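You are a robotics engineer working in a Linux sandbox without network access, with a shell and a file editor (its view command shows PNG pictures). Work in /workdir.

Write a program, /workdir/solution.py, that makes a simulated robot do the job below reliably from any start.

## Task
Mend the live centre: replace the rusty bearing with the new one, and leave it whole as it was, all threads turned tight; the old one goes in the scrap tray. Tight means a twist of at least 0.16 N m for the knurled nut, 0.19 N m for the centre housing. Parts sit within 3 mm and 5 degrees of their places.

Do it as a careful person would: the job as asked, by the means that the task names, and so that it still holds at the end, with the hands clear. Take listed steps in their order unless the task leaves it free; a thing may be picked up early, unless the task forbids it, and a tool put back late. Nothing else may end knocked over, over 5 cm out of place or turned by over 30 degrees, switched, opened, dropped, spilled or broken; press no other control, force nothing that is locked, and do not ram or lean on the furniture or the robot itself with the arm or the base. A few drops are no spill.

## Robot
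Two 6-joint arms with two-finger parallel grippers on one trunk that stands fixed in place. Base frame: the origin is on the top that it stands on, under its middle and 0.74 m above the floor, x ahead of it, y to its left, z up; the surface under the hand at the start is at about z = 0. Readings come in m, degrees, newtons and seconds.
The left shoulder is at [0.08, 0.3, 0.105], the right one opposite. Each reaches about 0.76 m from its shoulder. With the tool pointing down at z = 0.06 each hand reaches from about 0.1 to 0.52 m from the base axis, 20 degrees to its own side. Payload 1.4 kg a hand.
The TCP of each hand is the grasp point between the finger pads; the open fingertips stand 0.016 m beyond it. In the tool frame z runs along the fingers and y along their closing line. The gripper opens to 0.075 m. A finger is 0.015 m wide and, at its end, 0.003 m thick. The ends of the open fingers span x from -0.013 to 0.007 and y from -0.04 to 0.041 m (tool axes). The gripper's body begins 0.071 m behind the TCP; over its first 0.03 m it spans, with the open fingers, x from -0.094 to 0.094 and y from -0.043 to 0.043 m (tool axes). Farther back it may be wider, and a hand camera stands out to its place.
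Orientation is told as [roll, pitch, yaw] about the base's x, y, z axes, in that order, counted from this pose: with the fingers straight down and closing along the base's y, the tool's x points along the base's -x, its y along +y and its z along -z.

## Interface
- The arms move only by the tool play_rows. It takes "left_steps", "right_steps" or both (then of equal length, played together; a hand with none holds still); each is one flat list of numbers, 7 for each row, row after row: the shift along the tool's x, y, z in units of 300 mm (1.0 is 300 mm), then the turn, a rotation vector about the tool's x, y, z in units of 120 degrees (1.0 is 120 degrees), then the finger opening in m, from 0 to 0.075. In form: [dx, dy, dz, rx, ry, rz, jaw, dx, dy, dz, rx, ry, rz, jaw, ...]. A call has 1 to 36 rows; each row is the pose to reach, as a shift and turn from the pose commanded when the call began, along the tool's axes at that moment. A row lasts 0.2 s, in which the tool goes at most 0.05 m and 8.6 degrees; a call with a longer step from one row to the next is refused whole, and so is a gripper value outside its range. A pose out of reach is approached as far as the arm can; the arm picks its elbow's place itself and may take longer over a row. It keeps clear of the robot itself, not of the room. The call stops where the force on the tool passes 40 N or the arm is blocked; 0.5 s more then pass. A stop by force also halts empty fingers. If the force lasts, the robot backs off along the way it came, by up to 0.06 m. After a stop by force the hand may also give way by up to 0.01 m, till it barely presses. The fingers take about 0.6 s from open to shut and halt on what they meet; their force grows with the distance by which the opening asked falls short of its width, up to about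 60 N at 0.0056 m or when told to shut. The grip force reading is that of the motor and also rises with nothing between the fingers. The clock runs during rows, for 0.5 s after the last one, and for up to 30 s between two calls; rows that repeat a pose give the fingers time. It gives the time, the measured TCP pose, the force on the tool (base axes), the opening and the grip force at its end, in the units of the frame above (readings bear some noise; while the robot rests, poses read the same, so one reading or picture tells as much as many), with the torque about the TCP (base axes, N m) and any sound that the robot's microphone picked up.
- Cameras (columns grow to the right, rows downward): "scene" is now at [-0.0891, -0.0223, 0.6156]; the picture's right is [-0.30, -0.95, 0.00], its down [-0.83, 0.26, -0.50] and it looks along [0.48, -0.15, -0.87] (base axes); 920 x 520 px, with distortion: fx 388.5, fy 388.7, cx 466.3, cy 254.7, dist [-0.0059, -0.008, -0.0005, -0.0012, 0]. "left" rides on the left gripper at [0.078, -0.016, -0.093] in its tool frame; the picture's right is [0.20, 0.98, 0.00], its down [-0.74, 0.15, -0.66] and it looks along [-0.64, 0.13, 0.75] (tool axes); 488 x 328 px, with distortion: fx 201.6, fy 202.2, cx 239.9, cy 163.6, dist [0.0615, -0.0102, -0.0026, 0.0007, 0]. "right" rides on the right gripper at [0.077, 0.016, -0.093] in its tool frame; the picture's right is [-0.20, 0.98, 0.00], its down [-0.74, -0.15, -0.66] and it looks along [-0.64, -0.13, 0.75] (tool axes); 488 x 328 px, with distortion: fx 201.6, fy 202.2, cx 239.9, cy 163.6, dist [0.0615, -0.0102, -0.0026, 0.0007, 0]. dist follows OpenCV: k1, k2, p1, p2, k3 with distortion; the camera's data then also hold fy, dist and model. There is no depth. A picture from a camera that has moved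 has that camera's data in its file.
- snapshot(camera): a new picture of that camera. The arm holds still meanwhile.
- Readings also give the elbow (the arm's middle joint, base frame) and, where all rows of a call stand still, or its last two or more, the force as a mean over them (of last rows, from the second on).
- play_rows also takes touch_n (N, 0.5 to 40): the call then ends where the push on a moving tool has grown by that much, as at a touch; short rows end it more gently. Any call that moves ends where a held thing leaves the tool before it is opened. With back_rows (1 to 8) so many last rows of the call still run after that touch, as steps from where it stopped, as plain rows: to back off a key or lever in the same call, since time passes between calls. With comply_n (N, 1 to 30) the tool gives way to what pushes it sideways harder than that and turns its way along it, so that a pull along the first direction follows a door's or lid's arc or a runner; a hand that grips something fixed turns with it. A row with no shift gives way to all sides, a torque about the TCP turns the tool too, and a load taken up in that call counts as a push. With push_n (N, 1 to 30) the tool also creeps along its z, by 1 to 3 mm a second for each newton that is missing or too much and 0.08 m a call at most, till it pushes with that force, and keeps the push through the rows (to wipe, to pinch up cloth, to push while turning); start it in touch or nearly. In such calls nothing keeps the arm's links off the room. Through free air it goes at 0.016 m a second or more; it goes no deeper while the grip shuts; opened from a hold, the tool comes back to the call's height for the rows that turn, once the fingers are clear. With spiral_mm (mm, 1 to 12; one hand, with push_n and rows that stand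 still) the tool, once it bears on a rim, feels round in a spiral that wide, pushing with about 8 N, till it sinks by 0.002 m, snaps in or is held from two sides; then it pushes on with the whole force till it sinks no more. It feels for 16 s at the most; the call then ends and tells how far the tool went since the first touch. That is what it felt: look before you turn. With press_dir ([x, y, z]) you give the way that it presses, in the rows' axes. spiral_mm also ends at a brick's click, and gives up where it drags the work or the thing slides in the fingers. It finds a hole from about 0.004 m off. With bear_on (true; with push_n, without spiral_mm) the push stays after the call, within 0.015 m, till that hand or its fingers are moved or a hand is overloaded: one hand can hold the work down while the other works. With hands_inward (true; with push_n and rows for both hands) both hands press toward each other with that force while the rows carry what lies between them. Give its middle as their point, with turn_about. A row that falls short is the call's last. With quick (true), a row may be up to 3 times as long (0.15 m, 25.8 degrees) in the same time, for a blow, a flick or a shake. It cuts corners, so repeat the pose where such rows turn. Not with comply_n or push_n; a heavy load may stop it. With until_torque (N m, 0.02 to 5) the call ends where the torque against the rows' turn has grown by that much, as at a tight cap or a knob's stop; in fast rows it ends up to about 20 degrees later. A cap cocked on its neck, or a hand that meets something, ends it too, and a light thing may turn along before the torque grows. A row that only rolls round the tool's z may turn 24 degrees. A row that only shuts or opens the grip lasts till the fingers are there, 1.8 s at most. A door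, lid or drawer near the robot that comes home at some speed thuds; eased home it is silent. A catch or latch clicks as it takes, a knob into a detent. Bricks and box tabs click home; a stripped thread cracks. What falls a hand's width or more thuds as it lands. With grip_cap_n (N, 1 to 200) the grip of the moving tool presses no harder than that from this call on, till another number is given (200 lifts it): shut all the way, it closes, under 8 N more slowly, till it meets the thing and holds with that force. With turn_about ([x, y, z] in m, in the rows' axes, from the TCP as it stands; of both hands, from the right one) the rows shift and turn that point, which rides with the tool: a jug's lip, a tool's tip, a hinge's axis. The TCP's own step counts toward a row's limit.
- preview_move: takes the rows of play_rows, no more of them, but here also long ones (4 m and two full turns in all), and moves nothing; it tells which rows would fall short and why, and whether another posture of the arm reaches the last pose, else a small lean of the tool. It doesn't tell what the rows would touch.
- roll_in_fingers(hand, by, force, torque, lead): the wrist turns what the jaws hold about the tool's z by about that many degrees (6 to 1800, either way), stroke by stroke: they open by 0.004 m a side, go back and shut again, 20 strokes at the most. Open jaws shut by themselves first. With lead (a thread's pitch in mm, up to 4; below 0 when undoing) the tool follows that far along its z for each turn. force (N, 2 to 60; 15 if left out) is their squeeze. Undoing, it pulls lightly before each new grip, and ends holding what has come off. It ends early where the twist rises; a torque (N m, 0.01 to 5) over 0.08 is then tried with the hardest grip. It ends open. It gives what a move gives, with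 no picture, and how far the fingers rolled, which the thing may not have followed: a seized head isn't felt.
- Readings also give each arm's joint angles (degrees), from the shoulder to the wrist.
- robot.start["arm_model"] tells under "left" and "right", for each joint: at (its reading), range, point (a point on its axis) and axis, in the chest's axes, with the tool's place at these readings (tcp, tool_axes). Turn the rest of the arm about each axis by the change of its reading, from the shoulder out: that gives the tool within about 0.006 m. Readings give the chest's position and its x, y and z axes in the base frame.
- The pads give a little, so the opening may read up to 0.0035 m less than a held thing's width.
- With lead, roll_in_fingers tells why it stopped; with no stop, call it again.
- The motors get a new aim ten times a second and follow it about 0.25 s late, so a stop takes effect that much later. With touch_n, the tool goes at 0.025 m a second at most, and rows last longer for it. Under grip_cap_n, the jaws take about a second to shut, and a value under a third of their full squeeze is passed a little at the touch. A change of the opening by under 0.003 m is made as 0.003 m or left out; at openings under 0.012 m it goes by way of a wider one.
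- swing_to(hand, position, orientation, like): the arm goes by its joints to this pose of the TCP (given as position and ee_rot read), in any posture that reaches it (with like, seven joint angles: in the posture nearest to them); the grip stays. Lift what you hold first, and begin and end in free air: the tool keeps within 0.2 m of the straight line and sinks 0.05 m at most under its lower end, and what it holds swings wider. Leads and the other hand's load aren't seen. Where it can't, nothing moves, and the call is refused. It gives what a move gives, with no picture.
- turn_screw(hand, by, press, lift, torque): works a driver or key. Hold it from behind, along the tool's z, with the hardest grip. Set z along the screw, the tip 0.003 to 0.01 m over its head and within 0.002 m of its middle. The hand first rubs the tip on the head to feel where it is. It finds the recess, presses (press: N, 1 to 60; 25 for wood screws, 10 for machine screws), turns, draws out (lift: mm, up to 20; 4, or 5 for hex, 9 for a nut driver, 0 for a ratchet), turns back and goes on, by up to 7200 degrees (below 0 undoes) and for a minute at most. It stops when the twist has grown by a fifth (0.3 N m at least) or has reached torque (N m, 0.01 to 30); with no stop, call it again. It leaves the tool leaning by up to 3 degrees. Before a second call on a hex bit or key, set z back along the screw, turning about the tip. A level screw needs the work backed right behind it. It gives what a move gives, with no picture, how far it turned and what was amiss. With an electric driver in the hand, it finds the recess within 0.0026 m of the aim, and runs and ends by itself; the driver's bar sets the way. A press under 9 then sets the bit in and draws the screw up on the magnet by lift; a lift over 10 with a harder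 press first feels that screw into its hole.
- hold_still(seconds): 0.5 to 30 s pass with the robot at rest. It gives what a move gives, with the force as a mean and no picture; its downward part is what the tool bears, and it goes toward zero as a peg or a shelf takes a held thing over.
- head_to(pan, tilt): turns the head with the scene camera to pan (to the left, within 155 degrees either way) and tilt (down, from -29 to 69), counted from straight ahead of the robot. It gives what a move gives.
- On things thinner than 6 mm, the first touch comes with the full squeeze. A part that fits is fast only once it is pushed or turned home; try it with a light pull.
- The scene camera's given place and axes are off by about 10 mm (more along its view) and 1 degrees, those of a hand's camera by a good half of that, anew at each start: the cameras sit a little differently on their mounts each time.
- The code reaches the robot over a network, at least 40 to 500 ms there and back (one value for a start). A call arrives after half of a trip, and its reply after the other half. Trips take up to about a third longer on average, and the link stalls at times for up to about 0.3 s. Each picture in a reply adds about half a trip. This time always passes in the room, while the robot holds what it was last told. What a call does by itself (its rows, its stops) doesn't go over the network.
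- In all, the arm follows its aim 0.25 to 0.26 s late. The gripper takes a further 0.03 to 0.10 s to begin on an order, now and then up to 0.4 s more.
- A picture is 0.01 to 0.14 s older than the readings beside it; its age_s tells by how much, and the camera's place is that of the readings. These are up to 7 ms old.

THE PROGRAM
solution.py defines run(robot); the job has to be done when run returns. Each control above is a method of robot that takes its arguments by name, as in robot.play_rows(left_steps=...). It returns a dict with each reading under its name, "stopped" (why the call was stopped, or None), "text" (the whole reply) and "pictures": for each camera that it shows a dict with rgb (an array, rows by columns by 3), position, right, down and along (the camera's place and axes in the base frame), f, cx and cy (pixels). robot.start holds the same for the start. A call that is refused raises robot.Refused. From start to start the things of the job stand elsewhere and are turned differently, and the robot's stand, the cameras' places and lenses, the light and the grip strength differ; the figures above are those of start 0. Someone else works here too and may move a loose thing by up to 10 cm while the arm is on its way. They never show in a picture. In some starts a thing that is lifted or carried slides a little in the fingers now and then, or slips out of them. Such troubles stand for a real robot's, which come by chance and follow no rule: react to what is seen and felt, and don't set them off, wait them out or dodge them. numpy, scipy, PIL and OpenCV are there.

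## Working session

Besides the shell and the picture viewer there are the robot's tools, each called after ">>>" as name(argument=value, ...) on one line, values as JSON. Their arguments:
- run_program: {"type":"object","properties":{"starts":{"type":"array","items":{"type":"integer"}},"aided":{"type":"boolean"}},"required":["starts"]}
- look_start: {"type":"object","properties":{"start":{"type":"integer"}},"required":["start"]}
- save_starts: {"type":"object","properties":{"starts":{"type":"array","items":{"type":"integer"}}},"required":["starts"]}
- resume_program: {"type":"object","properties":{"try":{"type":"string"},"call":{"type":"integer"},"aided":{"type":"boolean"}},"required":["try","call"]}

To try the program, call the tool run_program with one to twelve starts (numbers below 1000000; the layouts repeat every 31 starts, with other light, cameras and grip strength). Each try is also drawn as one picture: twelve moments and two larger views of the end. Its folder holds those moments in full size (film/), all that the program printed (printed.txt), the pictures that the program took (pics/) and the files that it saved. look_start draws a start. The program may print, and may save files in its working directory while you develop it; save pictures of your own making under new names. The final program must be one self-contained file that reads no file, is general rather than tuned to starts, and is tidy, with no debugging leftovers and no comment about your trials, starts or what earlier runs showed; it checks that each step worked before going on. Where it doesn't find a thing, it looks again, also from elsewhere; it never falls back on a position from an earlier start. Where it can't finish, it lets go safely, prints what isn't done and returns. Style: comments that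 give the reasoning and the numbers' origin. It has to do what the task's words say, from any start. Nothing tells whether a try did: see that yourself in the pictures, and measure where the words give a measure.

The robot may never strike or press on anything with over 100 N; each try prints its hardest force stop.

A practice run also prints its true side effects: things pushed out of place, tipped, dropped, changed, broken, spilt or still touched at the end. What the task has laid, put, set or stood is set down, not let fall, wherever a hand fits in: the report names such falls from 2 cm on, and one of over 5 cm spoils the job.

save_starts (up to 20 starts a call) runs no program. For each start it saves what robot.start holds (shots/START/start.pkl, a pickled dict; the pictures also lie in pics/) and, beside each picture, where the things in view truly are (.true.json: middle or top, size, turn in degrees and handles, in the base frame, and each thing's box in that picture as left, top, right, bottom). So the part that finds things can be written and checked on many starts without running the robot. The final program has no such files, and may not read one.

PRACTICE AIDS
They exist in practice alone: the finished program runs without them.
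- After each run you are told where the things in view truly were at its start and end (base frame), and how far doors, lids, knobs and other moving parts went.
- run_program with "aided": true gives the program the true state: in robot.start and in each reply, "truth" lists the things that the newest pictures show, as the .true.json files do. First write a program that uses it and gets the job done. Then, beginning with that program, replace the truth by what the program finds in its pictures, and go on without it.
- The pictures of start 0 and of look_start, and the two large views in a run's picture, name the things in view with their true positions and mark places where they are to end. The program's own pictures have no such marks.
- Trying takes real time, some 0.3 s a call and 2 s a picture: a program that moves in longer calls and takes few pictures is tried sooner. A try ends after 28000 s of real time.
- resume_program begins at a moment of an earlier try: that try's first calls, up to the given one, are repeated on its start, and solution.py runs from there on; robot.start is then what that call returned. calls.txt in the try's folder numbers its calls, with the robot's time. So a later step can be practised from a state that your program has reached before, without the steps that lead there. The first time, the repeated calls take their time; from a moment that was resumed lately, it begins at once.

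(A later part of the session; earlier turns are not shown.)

```bash
cd /workdir && wc -l dev/src/*.py dev/*.py && cat dev/src/a_geometry.py dev/src/b_arm.py
```

```text
   146 dev/src/a_geometry.py
   191 dev/src/b_arm.py
   139 dev/src/c_space.py
   242 dev/src/d_vision.py
   152 dev/src/e_things.py
   305 dev/src/f_bench.py
   415 dev/src/g_job.py
    23 dev/aims.py
    58 dev/arm3.py
    11 dev/build.py
    71 dev/dry.py
    22 dev/dset.py
    15 dev/e1.py
    34 dev/e10.py
    10 dev/e2.py
    21 dev/e3.py
    29 dev/e4.py
    15 dev/e5.py
    71 dev/e6.py
    30 dev/e7.py
    32 dev/e8.py
    31 dev/e9.py
     4 dev/ed.py
    24 dev/fing.py
    23 dev/fit_body.py
    26 dev/fit_body2.py
    45 dev/fit_err.py
    38 dev/fixcal.py
    64 dev/hook.py
    40 dev/kin.py
    27 dev/kin2.py
    40 dev/lib0.py
    25 dev/lib1.py
   102 dev/lib2.py
     7 dev/logs.py
    31 dev/m1.py
    35 dev/mkset.py
    16 dev/mont.py
    28 dev/vis0.py
   124 dev/vis1.py
    12 dev/viz.py
     7 dev/x1.py
     2 dev/x2.py
     9 dev/x3.py
    11 dev/x4.py
    15 dev/x5.py
    20 dev/x6.py
    21 dev/x7.py
  2859 total
"""Mend the live centre: strip it down to the rusty bearing, swap that, and build it up again.

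The head camera lays out the table.  One arm does the job, steered by its hand camera: each look
at the fixture corrects the arm's joint offsets, and each loose part is looked at before it is
taken.  Lengths are in m, angles in degrees, unless a comment says otherwise.  A "pose" is
[x, y, z, yaw, tilt] of the TCP; a positive tilt leans the fingers away from the hand camera.
"""
from dataclasses import dataclass

import cv2
import numpy as np
from scipy.spatial.transform import Rotation

UP = np.array([0.0, 0.0, 1.0])
TOOL_DOWN = np.diag([-1.0, 1.0, -1.0])      # the tool's axes where ee_rot reads zero
RANDOM = np.random.default_rng(0)


class Trouble(Exception):
    """A step did not work out."""


# ---------------------------------------------------------------- geometry

def sind(a):
    return np.sin(np.radians(a))


def cosd(a):
    return np.cos(np.radians(a))


def atand(y, x):
    return np.degrees(np.arctan2(y, x))


def wrap(a):
    return (a + 180) % 360 - 180


def norm(v):
    return np.linalg.norm(v, axis=-1)


def stack(*columns):
    return np.stack(np.broadcast_arrays(*columns), -1).astype(float)


def lattice(*axes):
    """All combinations of the given values, one to a row."""
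    return stack(*np.meshgrid(*axes, indexing="ij")).reshape(-1, len(axes))


def about(axis, angle):
    """Rotation matrices about x (0), y (1) or z (2)."""
    i, j = (axis + 1) % 3, (axis + 2) % 3
    R = np.zeros(np.shape(angle) + (3, 3))
    R[..., axis, axis] = 1
    R[..., i, i] = R[..., j, j] = cosd(angle)
    R[..., j, i] = sind(angle)
    R[..., i, j] = -sind(angle)
    return R


def frame(p, R=np.eye(3)):
    M = np.zeros(np.broadcast_shapes(np.shape(p)[:-1], R.shape[:-2]) + (4, 4))
    M[..., :3, :3], M[..., :3, 3], M[..., 3, 3] = R, p, 1
    return M


def inverse(M):
    return np.linalg.inv(M)


def apply(M, points):
    return points @ np.swapaxes(M[..., :3, :3], -1, -2) + M[..., None, :3, 3]


def nudge(x):
    """The frame of a shift and a rotation vector (radians)."""
    return frame(x[..., :3], Rotation.from_rotvec(x[..., 3:]).as_matrix())


def nudge_of(M):
    return np.concatenate([M[..., :3, 3], Rotation.from_matrix(M[..., :3, :3]).as_rotvec()], -1)


def tool_frame(pose):
    return frame(pose[..., :3], about(2, pose[..., 3]) @ about(1, -pose[..., 4]) @ TOOL_DOWN)


def moved(pose, by=(0, 0, 0), yaw=0):
    return pose + np.r_[by, yaw, 0]


class Chain:
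    """Closed-form kinematics of one arm, from robot.start["arm_model"].

    Joints 2 to 4 bend in the upright plane that joint 1 turns; 5 and 6 cross in the wrist.
    The left arm's angles are mirrored so that one set of formulas serves both.
    """
    REAL = [0, 1, 3, 4, 5, 6]               # the third of the seven readings is no joint
    MIDDLE = np.array([0, 0, 0, 0, 90, 0])

    def __init__(self, model, chest):
        points = np.array(model["point"])[self.REAL] + chest
        axes = np.array(model["axis"])[self.REAL]
        self.sign = np.where([1, 0, 0, 0, 1, 1], axes[0, 2], 1)
        self.limits = np.sort(self.mirror(np.array(model["range"])[self.REAL].T), 0)
        wrist = points[5] + axes[5] * ((points[4] - points[5]) @ axes[5])
        self.base = np.r_[points[0, :2], points[1, 2]]
        self.out = norm(points[1] - self.base)
        self.links = norm(np.diff([*points[1:4], wrist], axis=0))
        at = self.mirror(np.array(model["at"])[self.REAL])
        forearm = points[3] - points[2]
        self.crook = at[1] + at[2] - atand(norm(forearm[:2]), forearm[2])
        self.hand = np.array(model["tool_axes"]) @ (np.array(model["tcp"]) + chest - wrist)

    def mirror(self, q):
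        return (q - self.MIDDLE) * self.sign + self.MIDDLE

    def skeleton(self, q):
        """Shoulder, elbow, end of the forearm and wrist."""
        lean = np.cumsum(q[..., 1:4], -1) - [0, self.crook, 0]
        sums = np.triu(np.ones((4, 4)))[1:] * self.links[:, None]
        r = self.out + sind(lean) @ sums
        return self.base + stack(r * cosd(q[..., :1]), r * sind(q[..., :1]), cosd(lean) @ sums)

    def forward(self, q):
        R = (about(2, q[..., 0]) @ about(1, q[..., 1:4].sum(-1) - 180) @ about(0, 90 - q[..., 4])
             @ about(2, -q[..., 5]) @ TOOL_DOWN)
        return frame(self.skeleton(q)[..., 3, :] + R @ self.hand, R)

    def joints(self, M):
        """The elbow-up angles for these tool frames; a stretched arm where they are too far."""
        upper, fore, last = self.links
        wrist = M[..., :3, 3] - M[..., :3, :3] @ self.hand - self.base
        turn = atand(wrist[..., 1], wrist[..., 0])
        R = about(2, -turn) @ M[..., :3, :3] @ TOOL_DOWN
        lean = 180 + atand(R[..., 0, 2], R[..., 2, 2])
        r = norm(wrist[..., :2]) - self.out - last * sind(lean)
        z = wrist[..., 2] - last * cosd(lean)
        bend = np.degrees(np.arccos(np.clip((r * r + z * z - upper ** 2 - fore ** 2) / (2 * upper * fore), -1, 1)))
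        shoulder = atand(r, z) - atand(fore * sind(bend), upper + fore * cosd(bend))
        return stack(turn, shoulder, bend + self.crook, lean - shoulder - bend - self.crook,
                     90 + np.degrees(np.arcsin(R[..., 1, 2])), -atand(R[..., 1, 0], R[..., 1, 1]))
from a_geometry import *


# ---------------------------------------------------------------- one arm

class Arm:
    """Moves one arm along poses, making up for its soft joints.

    The tool truly is where it would be with `error` added to the model: six joint offsets, a shift
    of the base and two tilts of it.  Each look at the fixture improves that estimate, as in a
    Kalman filter with the mean `steady` and the covariance `doubt`.
    """
    # A joint gives way by its torque over STIFFNESS (N m / rad), and friction leaves it short of
    # its aim by SHORTFALL (going up, going down).  Both are ratios of aims to readings.
    STIFFNESS = np.array([80, 80, 80, 10, 10, 10.0])
    SHORTFALL = np.array([[0.4, 1.0, 0.9, 1.1, 0.85, 0.9], [-0.4, -1.2, -1.0, -1.1, -0.85, -0.9]])
    # The usual error and its spread: "2 to 6 degrees" in all, most of it in the light wrist.
    USUAL = np.array([0, 0.4, 0.4, 0, -0.6, 0, 0, 0, 0, -0.2, -0.8])
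    SPREAD = np.array([0.6, 0.7, 0.7, 2.6, 1.4, 3.2, 0.03, 0.03, 0.03, 0.35, 0.35])
    BACKLASH = np.array([0.2, 0.2, 0.2, 0.35, 0.35, 0.6, 0.0003, 0.0003, 0.0003, 0.02, 0.02])    # from look to look
    SHY = np.array([[1.0], [-1.0]])         # an aim right at a joint's end counts as out of reach

    def __init__(self, robot, side):
        self.robot, self.side = robot, side
        self.chain = Chain(robot.start["arm_model"][side], np.array(robot.start["chest position"]))
        self.base = self.chain.base[:2]
        self.error, self.steady, self.doubt, self.calibrated = self.USUAL, self.USUAL, np.diag(self.SPREAD ** 2), False
        self.trust_middle()
        self.shortfall = self.SHORTFALL.copy()
        self.berth = 0.0                    # more room to its own body, once the robot has asked for it
        self.whim = 0.0                     # the yaw it prefers, counted from its own line
        self.load = 0.0                     # weight in the fingers, N
        self.held = self.grasp = None       # the part in the fingers, and its frame in the tool's
        self.camera = self.told_camera = None   # the camera's frame in the tool's: true, and as told
        self.table = None                   # the table's colour in that camera
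        self.read(robot.start)
        self.jaw, self.aim = min(self.opening, 0.075), None

    def read(self, reply):
        def reading(name):
            return np.array(reply[f"{self.side}_{name}"], float)
        R = Rotation.from_euler("xyz", reading("ee_rot"), degrees=True).as_matrix() @ TOOL_DOWN
        # The angles and the pose are rounded separately, so their mean is finer than either.
        self.q = (self.chain.mirror(reading("joint angles")[Chain.REAL])
                  + self.chain.joints(frame(reading("position"), R))) / 2
        self.opening, self.squeeze = float(reading("opening")), float(reading("grip_force"))
        self.force, self.twist = reading("contact_force"), abs(reading("ft_torque")[2])

    def footing(self, error):
        foot = frame(np.r_[self.base, 0])
        return foot @ frame(error[..., 6:9], about(0, error[..., 9]) @ about(1, error[..., 10])) @ inverse(foot)

    def placed(self, readings, error):
        """The tool's true frames at these readings."""
        return self.footing(error) @ self.chain.forward(readings + error[..., :6])

    def trust_middle(self):
        """In the middle of its reach the hand is only "some millimetres" off, so the errors cancel there."""
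        middle = np.r_[self.base + [0.34, 0], 0.12, 0, 0]
        steps = np.r_[np.zeros((1, 11)), np.diag(0.01 * self.SPREAD)]
        off = self.placed(self.chain.joints(tool_frame(middle)), self.steady + steps)[:, :3, 3] - middle[:3]
        slopes = (off[1:] - off[0]).T / (0.01 * self.SPREAD)
        gain = self.doubt @ slopes.T @ np.linalg.inv(slopes @ self.doubt @ slopes.T + 0.003 ** 2 * np.eye(3))
        self.error = self.steady = self.steady + gain @ ([-0.001, 0, 0.002] - off[0])
        self.doubt = self.doubt - gain @ slopes @ self.doubt

    def learn(self, error, before, after):
        """Takes in the error that a look gave, with its covariances before and after the look."""
        gain = self.doubt @ np.linalg.inv(before)
        self.steady, self.doubt = self.steady + gain @ (error - self.steady), self.doubt - gain @ (before - after) @ gain.T
        self.error, self.calibrated = error, True

    @property
    def tool(self):
        return self.placed(self.q, self.error)

    @property
    def pose(self):
        M = self.tool
        return np.r_[M[:3, 3], atand(-M[0, 1], M[1, 1]), atand(-M[2, 0], -M[2, 2])]

    def bearing_to(self, point):
        return atand(point[..., 1] - self.base[1], point[..., 0] - self.base[0])

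    def joints(self, poses):
        """The readings at these poses.  Up high joint 4 runs out, and the tool leans outward as it must."""
        M = inverse(self.footing(self.error)) @ tool_frame(poses)
        for _ in range(6):
            q = self.chain.joints(M) - self.error[:6]
            excess = np.clip(q[..., 3] - self.chain.limits[1, 3] + 2.5, 0, 25)
            if excess.max() < 0.3:
                break
            M[..., :3, :3] = about(2, q[..., 0]) @ about(1, -excess) @ about(2, -q[..., 0]) @ M[..., :3, :3]
        return q

    def sag(self, q, load):
        z = self.chain.forward(q + np.r_[np.zeros((1, 6)), 0.01 * np.eye(6)])[:, 2, 3]
        return np.degrees(load * (z[1:] - z[0]) / np.radians(0.01) / self.STIFFNESS)

    def play(self, aims, jaws, **options):
        """Sends joint aims as rows; tells whether they ran to their end."""
        M = self.chain.forward(np.r_[[self.aim], aims])
        steps = nudge_of(inverse(M[:-1]) @ M[1:])
        # Quick rows may be 0.15 m and 25.8 degrees long.
        parts = np.maximum(norm(steps[:, :3]) / 0.12, norm(steps[:, 3:]) / np.radians(25)).astype(int) + 1
        aims = np.vstack([np.linspace(a, b, n + 1)[1:] for a, b, n in zip([self.aim, *aims], aims, parts)])
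        jaws = np.repeat(np.broadcast_to(jaws, len(parts)), parts)
        for first in range(0, len(aims), 36):
            some = slice(first, first + 36)
            rows = nudge_of(inverse(self.chain.forward(self.aim)) @ self.chain.forward(aims[some]))
            rows = np.c_[rows[:, :3] / 0.3, rows[:, 3:] / np.radians(120), jaws[some]]
            reply = self.robot.play_rows(**{self.side + "_steps": rows.ravel().tolist()}, quick=True, **options)
            self.read(reply)
            self.aim, self.jaw = aims[some][-1], jaws[some][-1]
            if "commanded pose is now the measured" in reply["text"]:
                self.aim = self.q
            elif reply["stopped"] or "as far as the arm can" in reply["text"]:
                self.berth += 0.005 * ("would meet" in reply["text"])
                self.anchor()
            else:
                continue
            return False
        return True

    def anchor(self):
        """Rows count from the commanded pose; this makes it known by commanding the present one."""
        self.aim = np.clip(self.q + self.sag(self.q, self.load), *self.chain.limits + self.SHY)
        M, like = self.chain.forward(self.aim), np.zeros(7)
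        like[Chain.REAL] = self.chain.mirror(self.aim)
        angles = Rotation.from_matrix(M[:3, :3] @ TOOL_DOWN).as_euler("xyz", degrees=True)
        self.read(self.robot.swing_to(hand=self.side, position=M[:3, 3].tolist(),
                                      orientation=angles.tolist(), like=like.tolist()))

    def follow(self, poses, jaw=None, rest=0, load=None, **options):
        """One row to a pose, and `rest` more at the last; each joint is led by its shortfall."""
        def band(q, weight):                # friction grows with the load on shoulder and elbow
            return self.shortfall + np.outer([0.4, -0.4], np.abs(self.sag(q, weight)) * [0, 1, 1, 0, 0, 0])
        if self.aim is None:
            self.anchor()
        load = self.load if load is None else load
        lead = np.clip(self.aim - self.q - self.sag(self.q, self.load), *band(self.q, self.load)[::-1])
        goals, last, way, aims = self.joints(np.array(poses)), self.q.copy(), np.zeros(6), []
        for q in goals:
            going = np.abs(q - last) > 0.06
            way[going], last[going] = np.sign(q - last)[going], q[going]
            up, down = band(q, load)
            aims.append(q + np.select([way > 0, way < 0], [up, down], lead) + self.sag(q, load))
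        self.load, self.way, self.miss = load, way, None
        aims = np.clip(aims, *self.chain.limits + self.SHY)
        # The fingers move in rows of their own, which last until they are there.
        rows = [(self.aim, self.jaw)]
        for aim, opening in zip(aims, np.broadcast_to(self.jaw if jaw is None else jaw, len(aims))):
            rows += [(rows[-1][0], opening)] * int(abs(opening - rows[-1][1]) > 1e-4) + [(aim, opening)]
        done = self.play(*map(np.array, zip(*rows[1:], *rows[-1:] * rest)), **options)
        self.miss = goals[-1] - self.q
        return done

    def line(self, pose, step=0.02, **options):
        here = self.pose
        change = pose - here
        change[3] = wrap(change[3])
        n = int(max(norm(change[:3]) / step, norm(change[3:]) / 12)) + 1
        shares = np.r_[np.arange(1, n), [n - 0.25] * (n > 1), n] / n    # a short last row ends gently
        return self.follow(here + shares[:, None] * change, **options)

    def settle(self, pose, within=0.001, **options):
        """Goes to a pose in free air exactly, learning the joints' shortfall on the way."""
        for _ in range(3):
            if self.line(pose, rest=2, **options):
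                for j in np.flatnonzero(self.way):
                    self.shortfall[int(self.way[j] < 0), j] += 0.5 * np.clip(self.miss[j], -0.6, 0.6)
                self.shortfall = np.clip(self.shortfall, self.SHORTFALL - 0.7, self.SHORTFALL + 0.7)
            if norm(self.pose[:3] - pose[:3]) < within:
                break

    def touch_down(self, pose, beyond=0.014):
        """Lowers to a pose and on until something bears the hand; gives the height over the pose."""
        for depth in np.arange(0.005, beyond, 0.004):
            self.line(moved(pose, -depth * UP), step=0.008, rest=1)
            over = self.pose[2] - pose[2]
            if over + depth > 0.003:        # in free air the hand ends within 2 mm of its aim
                break
        say(f"  touch: over {over*1000:.1f} depth {depth*1000:.0f} side {(self.pose-pose)[:2]*1000}")  #DEV
        return over

    def grip(self, jaw, **options):
        """Stops pushing, then moves the fingers."""
        self.follow([self.pose] * 2, jaw=[self.jaw, jaw], **options)

    def has(self, part):
        return self.jaw == 0 and abs(self.opening + 0.0006 - part.width) < 0.0022   # the pads give 0.6 mm
```

```bash
cd /workdir && cat dev/src/c_space.py dev/src/e_things.py
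```

```text
from b_arm import *


# ---------------------------------------------------------------- keeping clear

# Balls [x, y, z, radius] in the tool frame that cover the half-open fingers with their long heels,
# the gripper's body, the camera on its rod and the wrist (from the cameras' pictures of the hand).
# This is the right hand; the left one is its mirror image.
HAND = np.array([[x, side * y, z, r] for side in (-1, 1) for x, y, z, r in [
    (-0.002, 0.026, 0.010, 0.006), (-0.010, 0.026, -0.010, 0.015), (-0.036, 0.032, -0.038, 0.020),
    (-0.008, 0.038, -0.052, 0.020), (-0.072, 0.035, -0.056, 0.021), (-0.068, 0.016, -0.088, 0.027),
    (-0.016, 0.018, -0.080, 0.026)]]
    + [[-0.044, 0, -0.125, 0.032], [-0.044, 0, -0.170, 0.036], [0.086, 0.016, -0.103, 0.018], [0.04, 0.008, -0.112, 0.012]])
BULKY = np.flatnonzero(HAND[:, 2] < -0.05)  # the balls that must also stay off the table
ALONG_LINKS = np.maximum(0, 1 - np.abs(np.arange(0.5, 2.1, 0.25)[:, None] - np.arange(4)))
AMPLE = 0.03                                # more room than this is not sought


def block(at, half=(0, 0), radius=0.0, top=0.0, yaw=0.0, lean=0.0, bottom=-1.0):
    """An obstacle: an upright box with rounded sides, whose front (-y) may lean back."""
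    return np.array([at[0], at[1], yaw, *half, radius, bottom, top, lean])


# The robot's fixed parts, as far as preview_move keeps off them.  A foot blocks up to its pedestal's top.
MAST = [block((0, 0), radius=0.052, top=0.05), block((0, 0), radius=0.036, top=0.8)]
FOOT, FOOT_TOP = (0.035, 0.100), 0.058


def distances(points, blocks):
    """From each point (last axis but one) to each block (last axis)."""
    x, y, yaw, half_x, half_y, radius, bottom, top, lean = np.array(blocks, np.float32).T
    points = points.astype(np.float32)
    dx, dy, z = points[..., :1] - x, points[..., 1:2] - y, points[..., 2:]
    u, v = np.abs(dx * cosd(yaw) + dy * sind(yaw)) - half_x, dy * cosd(yaw) - dx * sind(yaw)
    v = np.maximum(v - half_y, z * sind(lean) - (v + half_y) * cosd(lean))
    beside = np.hypot(np.maximum(u, 0), np.maximum(v, 0)) - radius
    return np.hypot(np.maximum(beside, 0), np.maximum(np.maximum(z - top, bottom - z), 0))


def hand_balls(arm):
    return HAND * [1, -np.sign(arm.base[1]), 1, 1]


def self_clearance(arm, q):
    """The hand's room to the robot's feet and mast, and to its own pedestal, shoulder and upper arm."""
    chain, balls = arm.chain, hand_balls(arm)[:-1]      # the camera's thin rod does not count
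    hand, bones = apply(chain.forward(q), balls[:, :3]), chain.skeleton(q)
    hand_off, upper = hand - bones[..., :1, :], bones[..., 1:2, :] - bones[..., :1, :]
    along = np.clip((hand_off * upper).sum(-1, keepdims=True) / chain.links[0] ** 2, 0, 1)
    fixed = [block(arm.base * [1, side], FOOT, 0, FOOT_TOP) for side in (-1, 1)] + [block(arm.base, radius=0.066, top=0.07), *MAST]
    nearest = np.minimum.reduce([distances(hand, fixed).min(-1), norm(hand_off) - 0.051, norm(hand_off - along * upper) - 0.032])
    return (nearest - balls[:, 3]).min(-1) - arm.berth


def body(arm, q):
    """The centres and radii of the balls that cover the arm and what it holds."""
    balls = hand_balls(arm)
    if arm.held:
        balls = np.vstack([balls, np.c_[apply(arm.grasp, arm.held.balls[:, :3]), arm.held.balls[:, 3]]])
    bones = arm.chain.skeleton(q)
    # The motor of joint 5 stands out from the wrist, square to the last link.
    motor = bones[..., 3, :] + 0.85 * np.cross(bones[..., 3, :] - bones[..., 2, :], about(2, q[..., 0])[..., 1])
    centres = np.concatenate([apply(arm.chain.forward(q), balls[:, :3]), ALONG_LINKS @ bones, motor[..., None, :]], -2)
    return centres, np.r_[balls[:, 3], [0.04] * (len(ALONG_LINKS) + 1)]


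def clearance(arm, poses, blocks, give=90):
    """The least room round the arm at each pose; -1 if out of reach or leaning by `give` to reach."""
    readings = arm.joints(poses)
    tool = arm.placed(readings, arm.error)
    q = arm.chain.joints(tool)
    centres, radii = body(arm, q)
    room = (distances(centres, blocks).min(-1) - radii).min(-1)
    over_table = (centres[..., 2] - radii)[..., BULKY].min(-1)
    able = ((readings > arm.chain.limits[0] + 1.8) & (readings < arm.chain.limits[1] - 1.8)).all(-1)
    able &= readings[..., 2] > arm.chain.crook + 15     # a straight elbow cannot place the hand
    able &= (tool * tool_frame(poses))[..., :3, 2].sum(-1) > cosd(give)
    # The robot refuses by its readings, but bumps where it truly is.
    return np.where(able, np.minimum.reduce([room, over_table, self_clearance(arm, readings), self_clearance(arm, q)]), -1)


def placing(point, in_tool, yaw, tilt):
    """The poses that put a point of the tool frame at a point of the world."""
    R = tool_frame(stack(0, 0, 0, yaw, tilt))[..., :3, :3]
    return stack(*np.moveaxis(point - R @ in_tool, -1, 0), yaw, tilt)


def stances(arm, points, in_tool, blocks, tilts=(0,), yaws=np.arange(-110, 111, 5), give=3):
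    """For each set of points (last axes: n by 3), the best [yaw, tilt] to visit them, and its room."""
    yaw, tilt = lattice(yaws, tilts).T
    absolute = arm.bearing_to(points[..., :1, :]) + yaw
    poses = placing(points[..., None, :, :], in_tool, absolute[..., None], tilt[:, None])
    room = clearance(arm, poses, blocks, give).min(-1)
    # With room enough, an upright hand in line with the arm is the most exact.
    best = np.argmax(np.minimum(room, AMPLE) - 4e-5 * np.abs(yaw - arm.whim) - 4e-4 * np.abs(tilt - tilts[0]), -1)[..., None]
    return stack(*(np.take_along_axis(np.broadcast_to(v, room.shape), best, -1)[..., 0] for v in (absolute, tilt, room)))


def route(arm, goal, blocks, pace=1.0, keep_tilt=False):
    """Rows of poses from here to the goal by way of two corners, found by random search."""
    ahead = arm.chain.limits[:, 0].mean()

    def polar(pose):
        bearing = wrap(arm.bearing_to(pose) - ahead) + ahead
        return np.array([bearing, norm(pose[:2] - arm.base), pose[2], wrap(pose[3] - bearing), pose[4]])

    def paths(corners, n):
        knots = np.concatenate([np.broadcast_to(ends[:1], (len(corners), 1, 5)), corners,
                                np.broadcast_to(ends[1:], (len(corners), 1, 5))], 1)
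        weights = np.maximum(0, 1 - np.abs(np.linspace(0, 3, 3 * n + 1)[:, None] - np.arange(4)))
        bearing, r, z, yaw, tilt = np.moveaxis(weights @ knots, -1, 0)
        poses = stack(arm.base[0] + r * cosd(bearing), arm.base[1] + r * sind(bearing), z, yaw + bearing, tilt)
        room = clearance(arm, poses, blocks, 4 if keep_tilt else 90)
        steps = np.diff(poses, axis=1)
        # A row goes 0.055 m or 16 degrees in the open, less where it is tight.
        slow = np.clip(AMPLE / np.maximum(room[:, 1:], 1e-4), 1, 2.5)
        return poses, room, np.maximum(norm(steps[..., :3]) / 0.055, norm(steps[..., 3:]) / 16) * slow

    ends = np.array([polar(arm.pose), polar(goal)])
    best = np.linspace(*ends, 4)[1:3]
    spread = np.array([12, 0.05, 0.04, 30, 0 if keep_tilt else 8])
    tries = np.array([best] + [np.c_[ends[:, :2], np.maximum(ends[:, 2], z), ends[:, 3:]] for z in np.arange(0.06, 0.36, 0.03)])
    for scale in (1, 1.5, 0.6, 0.3, 2, 1, 0.5, 0.25):
        poses, room, rows = paths(tries, 10)
        floor = np.minimum(poses[:, 0, 2], poses[:, -1, 2])[:, None].clip(max=0.05)
        lack = np.maximum(1 - room / AMPLE, 0).clip(max=3) + 50 * np.maximum(floor - poses[..., 2], 0)
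        k = np.argmin(rows.sum(1) + (3 * lack[:, 1:] ** 2 * (rows + 0.1)).sum(1))
        best, least = tries[k], min(room[k, 0], room[k, -1], AMPLE)
        if room[k].min() > least - 0.002 and (k == 0 or scale < 1) or room[k].min() > least / 2 and scale < 0.5:
            break
        tries = best + RANDOM.normal(size=(120, 2, 5)) * spread * scale
        tries[0] = best
    poses, room, rows = (v[0] for v in paths(best[None], 30))
    if room.min() < min(room[0], room[-1], 0.002) - 0.002 or room[-1] < -0.5:
        raise Trouble("there is no clear way for the arm")
    clock = np.r_[0, np.cumsum(rows + 1e-6)] / pace
    n = int(clock[-1]) + 2
    speed = np.minimum(np.minimum(np.arange(n) + 1, n - np.arange(n) - 0.3), 2)     # eased at both ends
    return stack(*(np.interp(np.cumsum(speed) / speed.sum() * clock[-1], clock, column) for column in poses.T))
from d_vision import *


# ---------------------------------------------------------------- the things, as measured in pictures

PITCH = 0.0015                              # of both threads
SHAFT_TOP = 0.126
TIP = 0.016                                 # the fingertips stand this far beyond the TCP
PLATE, PLATE_TOP = (0.045, 0.062), 0.010
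CLAMP, CLAMP_TOP = (0.026, 0.032), 0.034
TRAY, TRAY_TOP, TRAY_FLOOR = (0.065, 0.050), 0.025, 0.004
LEAFLET, LEAFLET_TOP, LEAFLET_LEAN = (0.210, 0.0755), 0.265, 29.5     # a sheet that leans back over its foot
LEAFLET_HEEL = 0.042                        # the foot goes this much farther back
BORE = 0.008
BEVEL = 0.00015                             # a ring's rounded edges show so far inside its corners


@dataclass(eq=False)
class Part:
    """A ring of the stack.  Its frame is in the middle of its underside."""
    name: str
    radius: float
    height: float
    seat: float                             # the height of its underside when it is in place
    tint: tuple                             # of the band halfway across its top
    band: tuple = None                      # a polished ring mirrors the table but for this band of its top
    drop: float = 0                         # the band's colour goes so far down the sides
    turns: float = 0                        # of its thread
    turned: float = 0                       # how many of them are undone
    mounted: bool = True                    # on the shaft
    spot: np.ndarray = None                 # where it was last seen on the table
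    weight = 0.0

    @property
    def balls(self):
        return np.c_[circle(self.radius - 0.006, self.height / 2, 4), [0.007] * 4]

    @property
    def width(self):
        return 2 * self.radius

    def blocks(self, at):
        return [block(at, radius=self.radius, top=at[2] + self.height)]

    def shape(self, ground=TABLE, on_shaft=False):
        r, h = self.radius, self.height
        inner, outer = self.band or (BORE, r)
        far = 115 if on_shaft else 172      # the shaft hides the far side
        if self.band:
            edges = [arc(outer, h - self.drop, -75, 75, 12, HUE), arc(outer, h, 95, far, 6, HUE), arc(outer, h, -far, -95, 6, HUE)]
            if inner > BORE + 0.001 or not on_shaft:
                edges.append(arc(inner, h, -75, 75, 7, HUE, (-1, 0)))
            if not on_shaft:
                edges.append(arc(inner, h - self.drop, 110, 250, 6, HUE, (-1, 0)))
        else:
            edges = [arc(r - BEVEL, BEVEL, -80, 80, 14, ground), arc(r - BEVEL, h - BEVEL, -70, 70, 5, ANY),
                     arc(r - BEVEL, h - BEVEL, 95, far, 7, ground), arc(r - BEVEL, h - BEVEL, -far, -95, 7, ground)]
        # A flat top may mirror the dark hand or a lamp, so its lightness says little.
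        return Shape(lambda eye: np.vstack(edges), circle((inner + outer) / 2, h, 12, -far, far), self.tint, (0.95, 0.3, 0.15), round=True)


class Housing(Part):
    weight = 7.5
    SHANK, BAND, SHOULDER = 0.011, (0.051, 0.079), 0.093

    @property
    def balls(self):
        return np.array([[0, 0, z, self.radius + 0.003] for z in (0.02, 0.05, 0.08)])

    @property
    def width(self):
        return 2 * self.SHANK

    def blocks(self, at):
        return [block(at, radius=self.radius, top=at[2] + self.SHOULDER), block(at, radius=self.SHANK, top=at[2] + self.height)]

    def shape(self, ground=TABLE, on_shaft=False):
        r, (low, high) = self.radius, self.BAND

        def outline(eye):
            return np.vstack([flanks(eye, r, low, high, 8, DARK), arc(r, low, -70, 70, 14, DARK, (0, -1)),
                              arc(r, high, -70, 70, 14, DARK, (0, 1)), arc(self.SHANK, self.height, 0, 330, 12, ANY),
                              flanks(eye, self.SHANK, self.SHOULDER + 0.01, self.height, 8, ANY)])
        spots = np.vstack([circle(r, z, 5, -60, 60) for z in (low + 0.007, high - 0.007)])
        return Shape(outline, spots, self.tint, round=True)


def parts():
    """The housing, the rings from the top down as the leaflet shows them, and the new bearing."""
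    return [Housing("centre housing", 0.0235, 0.156, 0.046, (-1.0, -0.1, -0.03), turns=3.3),
            Part("knurled nut", 0.0147, 0.012, 0.115, (-0.8, -0.36, -0.09), turns=6.1),
            Part("green seal", 0.014, 0.008, 0.106, (-0.3, -0.47, 0.45)),
            Part("red bearing", 0.016, 0.009, 0.097, (-0.25, 0.38, -0.35), band=(0.0105, 0.0133)),
            Part("distance ring", 0.012, 0.008, 0.089, (-0.9, -0.3, -0.08)),
            Part("thrust race", 0.016, 0.012, 0.077, (-0.1, -0.3, -0.07), band=(0.0082, 0.0158), drop=0.0027),
            Part("brass spacer", 0.013, 0.014, 0.063, (-0.2, 0.8, 0.22)),
            Part("rusty bearing", 0.0175, 0.011, 0.052, (-0.8, 0.25, -0.1)),
            Part("new bearing", 0.0175, 0.011, 0.052, (-0.2, -0.82, -0.11), band=(0.0106, 0.0148), mounted=False)]


def fixture_outline(eye):
    """The dark plate and the bright top of the clamp, where the live centre does not hide them."""
    column = [block((0, 0), radius=0.026, top=0.14), block((0, 0), radius=0.013, top=0.2)]
    clamp = block((0, 0), CLAMP, 0.002, CLAMP_TOP + 0.001)
    return np.vstack([unhidden(box_outline(eye, PLATE, PLATE_TOP, 0, 16, TABLE), eye, column + [clamp]),
                      unhidden(box_outline(eye, CLAMP, CLAMP_TOP, CLAMP_TOP, 10, LIGHT), eye, column)])


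def on_leaflet(across, up):
    """A point of the leaflet's front, whose frame has its y pointing away from the reader."""
    return stack(across * LEAFLET[0], (2 * up - 1) * LEAFLET[1], up * LEAFLET_TOP)


def leaflet_outline(eye):
    edges = [straight(on_leaflet(-1, 0), on_leaflet(1, 0), (0, -1, 0), 24, TABLE, 0.02)]
    for side in (-1, 1):                    # seen from beyond its end, a side stands before the foot
        kind = LIGHT if side * eye[0] > LEAFLET[0] else TABLE
        edges.append(straight(on_leaflet(side, 0), on_leaflet(side, 0.55), (side, 0, 0), 12, kind))
    return np.vstack(edges)


def feet_outline(eye):
    """The robot's two foot plates, without the stretches that the arms hide."""
    edges = box_outline(eye, FOOT, 0.002, 0.002, 20, TABLE)
    edges = edges[(edges[:, 1] > 0.05) | (edges[:, 0] < -0.03) & (edges[:, 1] < -0.04)]
    edges[:, :2] += (0.06, -0.3)
    return np.vstack([edges, edges * [1, -1, 1, 1, -1, 1, 1, -1, 1, 1]])


def finger_points(opening, side, points):
    """Points of a finger, given in mm with y counted from its pad."""
    return (np.array(points) / 1000 + [0, opening / 2, 0]) * [1, side, 1]


def fingers_outline(opening):
    edges = []
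    for side in (-1, 1):
        tip, pad, heel, back, knee, root = finger_points(opening, side, [
            (5.1, 2.8, 16), (5.1, 0, 16), (-7.7, 0, 16), (-42.8, 1.5, -25), (5.1, 7.6, -10.9), (5.1, 21.9, -45)])
        out = np.array([0, side, 0])
        edges += [straight(tip, knee, out, 10, DARK), straight(knee, root, out, 14, DARK), straight(tip, pad, UP, 3, DARK, 0.35),
                  straight(pad, heel, -out, 4, DARK, 0.25), straight(heel, back, -out, 14, DARK)]
    return np.vstack(edges)


FINGER_HULLS = ([(5, 3, 16), (5, 0, 16), (-8, 0, 16), (5, 7.6, -11), (-43, 1.5, -25), (5, 0, -25)],
                [(5, 7.6, -11), (5, 0, -11), (-43, 1.5, -25), (6, 30, -60), (6, 0, -60), (-60, 3, -60)],
                [(-70, -40, -60), (-70, 20, -60), (10, 20, -60), (10, -40, -60), (20, 20, -100), (20, -40, -100)])
FIXTURE = Shape(fixture_outline, lattice([-0.03, 0, 0.03], [-0.052, 0.052], [PLATE_TOP]) * [0.8, 0.9, 1], (-0.7, -0.37, -0.08))
SCRAP_TRAY = Shape(lambda eye: box_outline(eye, np.subtract(TRAY, 0.0015), TRAY_TOP, 0.002, 10, TABLE),
                   lattice([-0.048, 0, 0.048], [-0.034, 0, 0.034], [0.015]), (-0.3, 0.85, -0.15), (0.5, 0.35, 0.15))
LEAFLET_FRONT = Shape(leaflet_outline, on_leaflet(*lattice(np.linspace(-0.93, 0.93, 8), [0.03, 0.3, 0.65]).T), (0.35, -0.2, -0.05), (0.35, 0.13, 0.08))
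```

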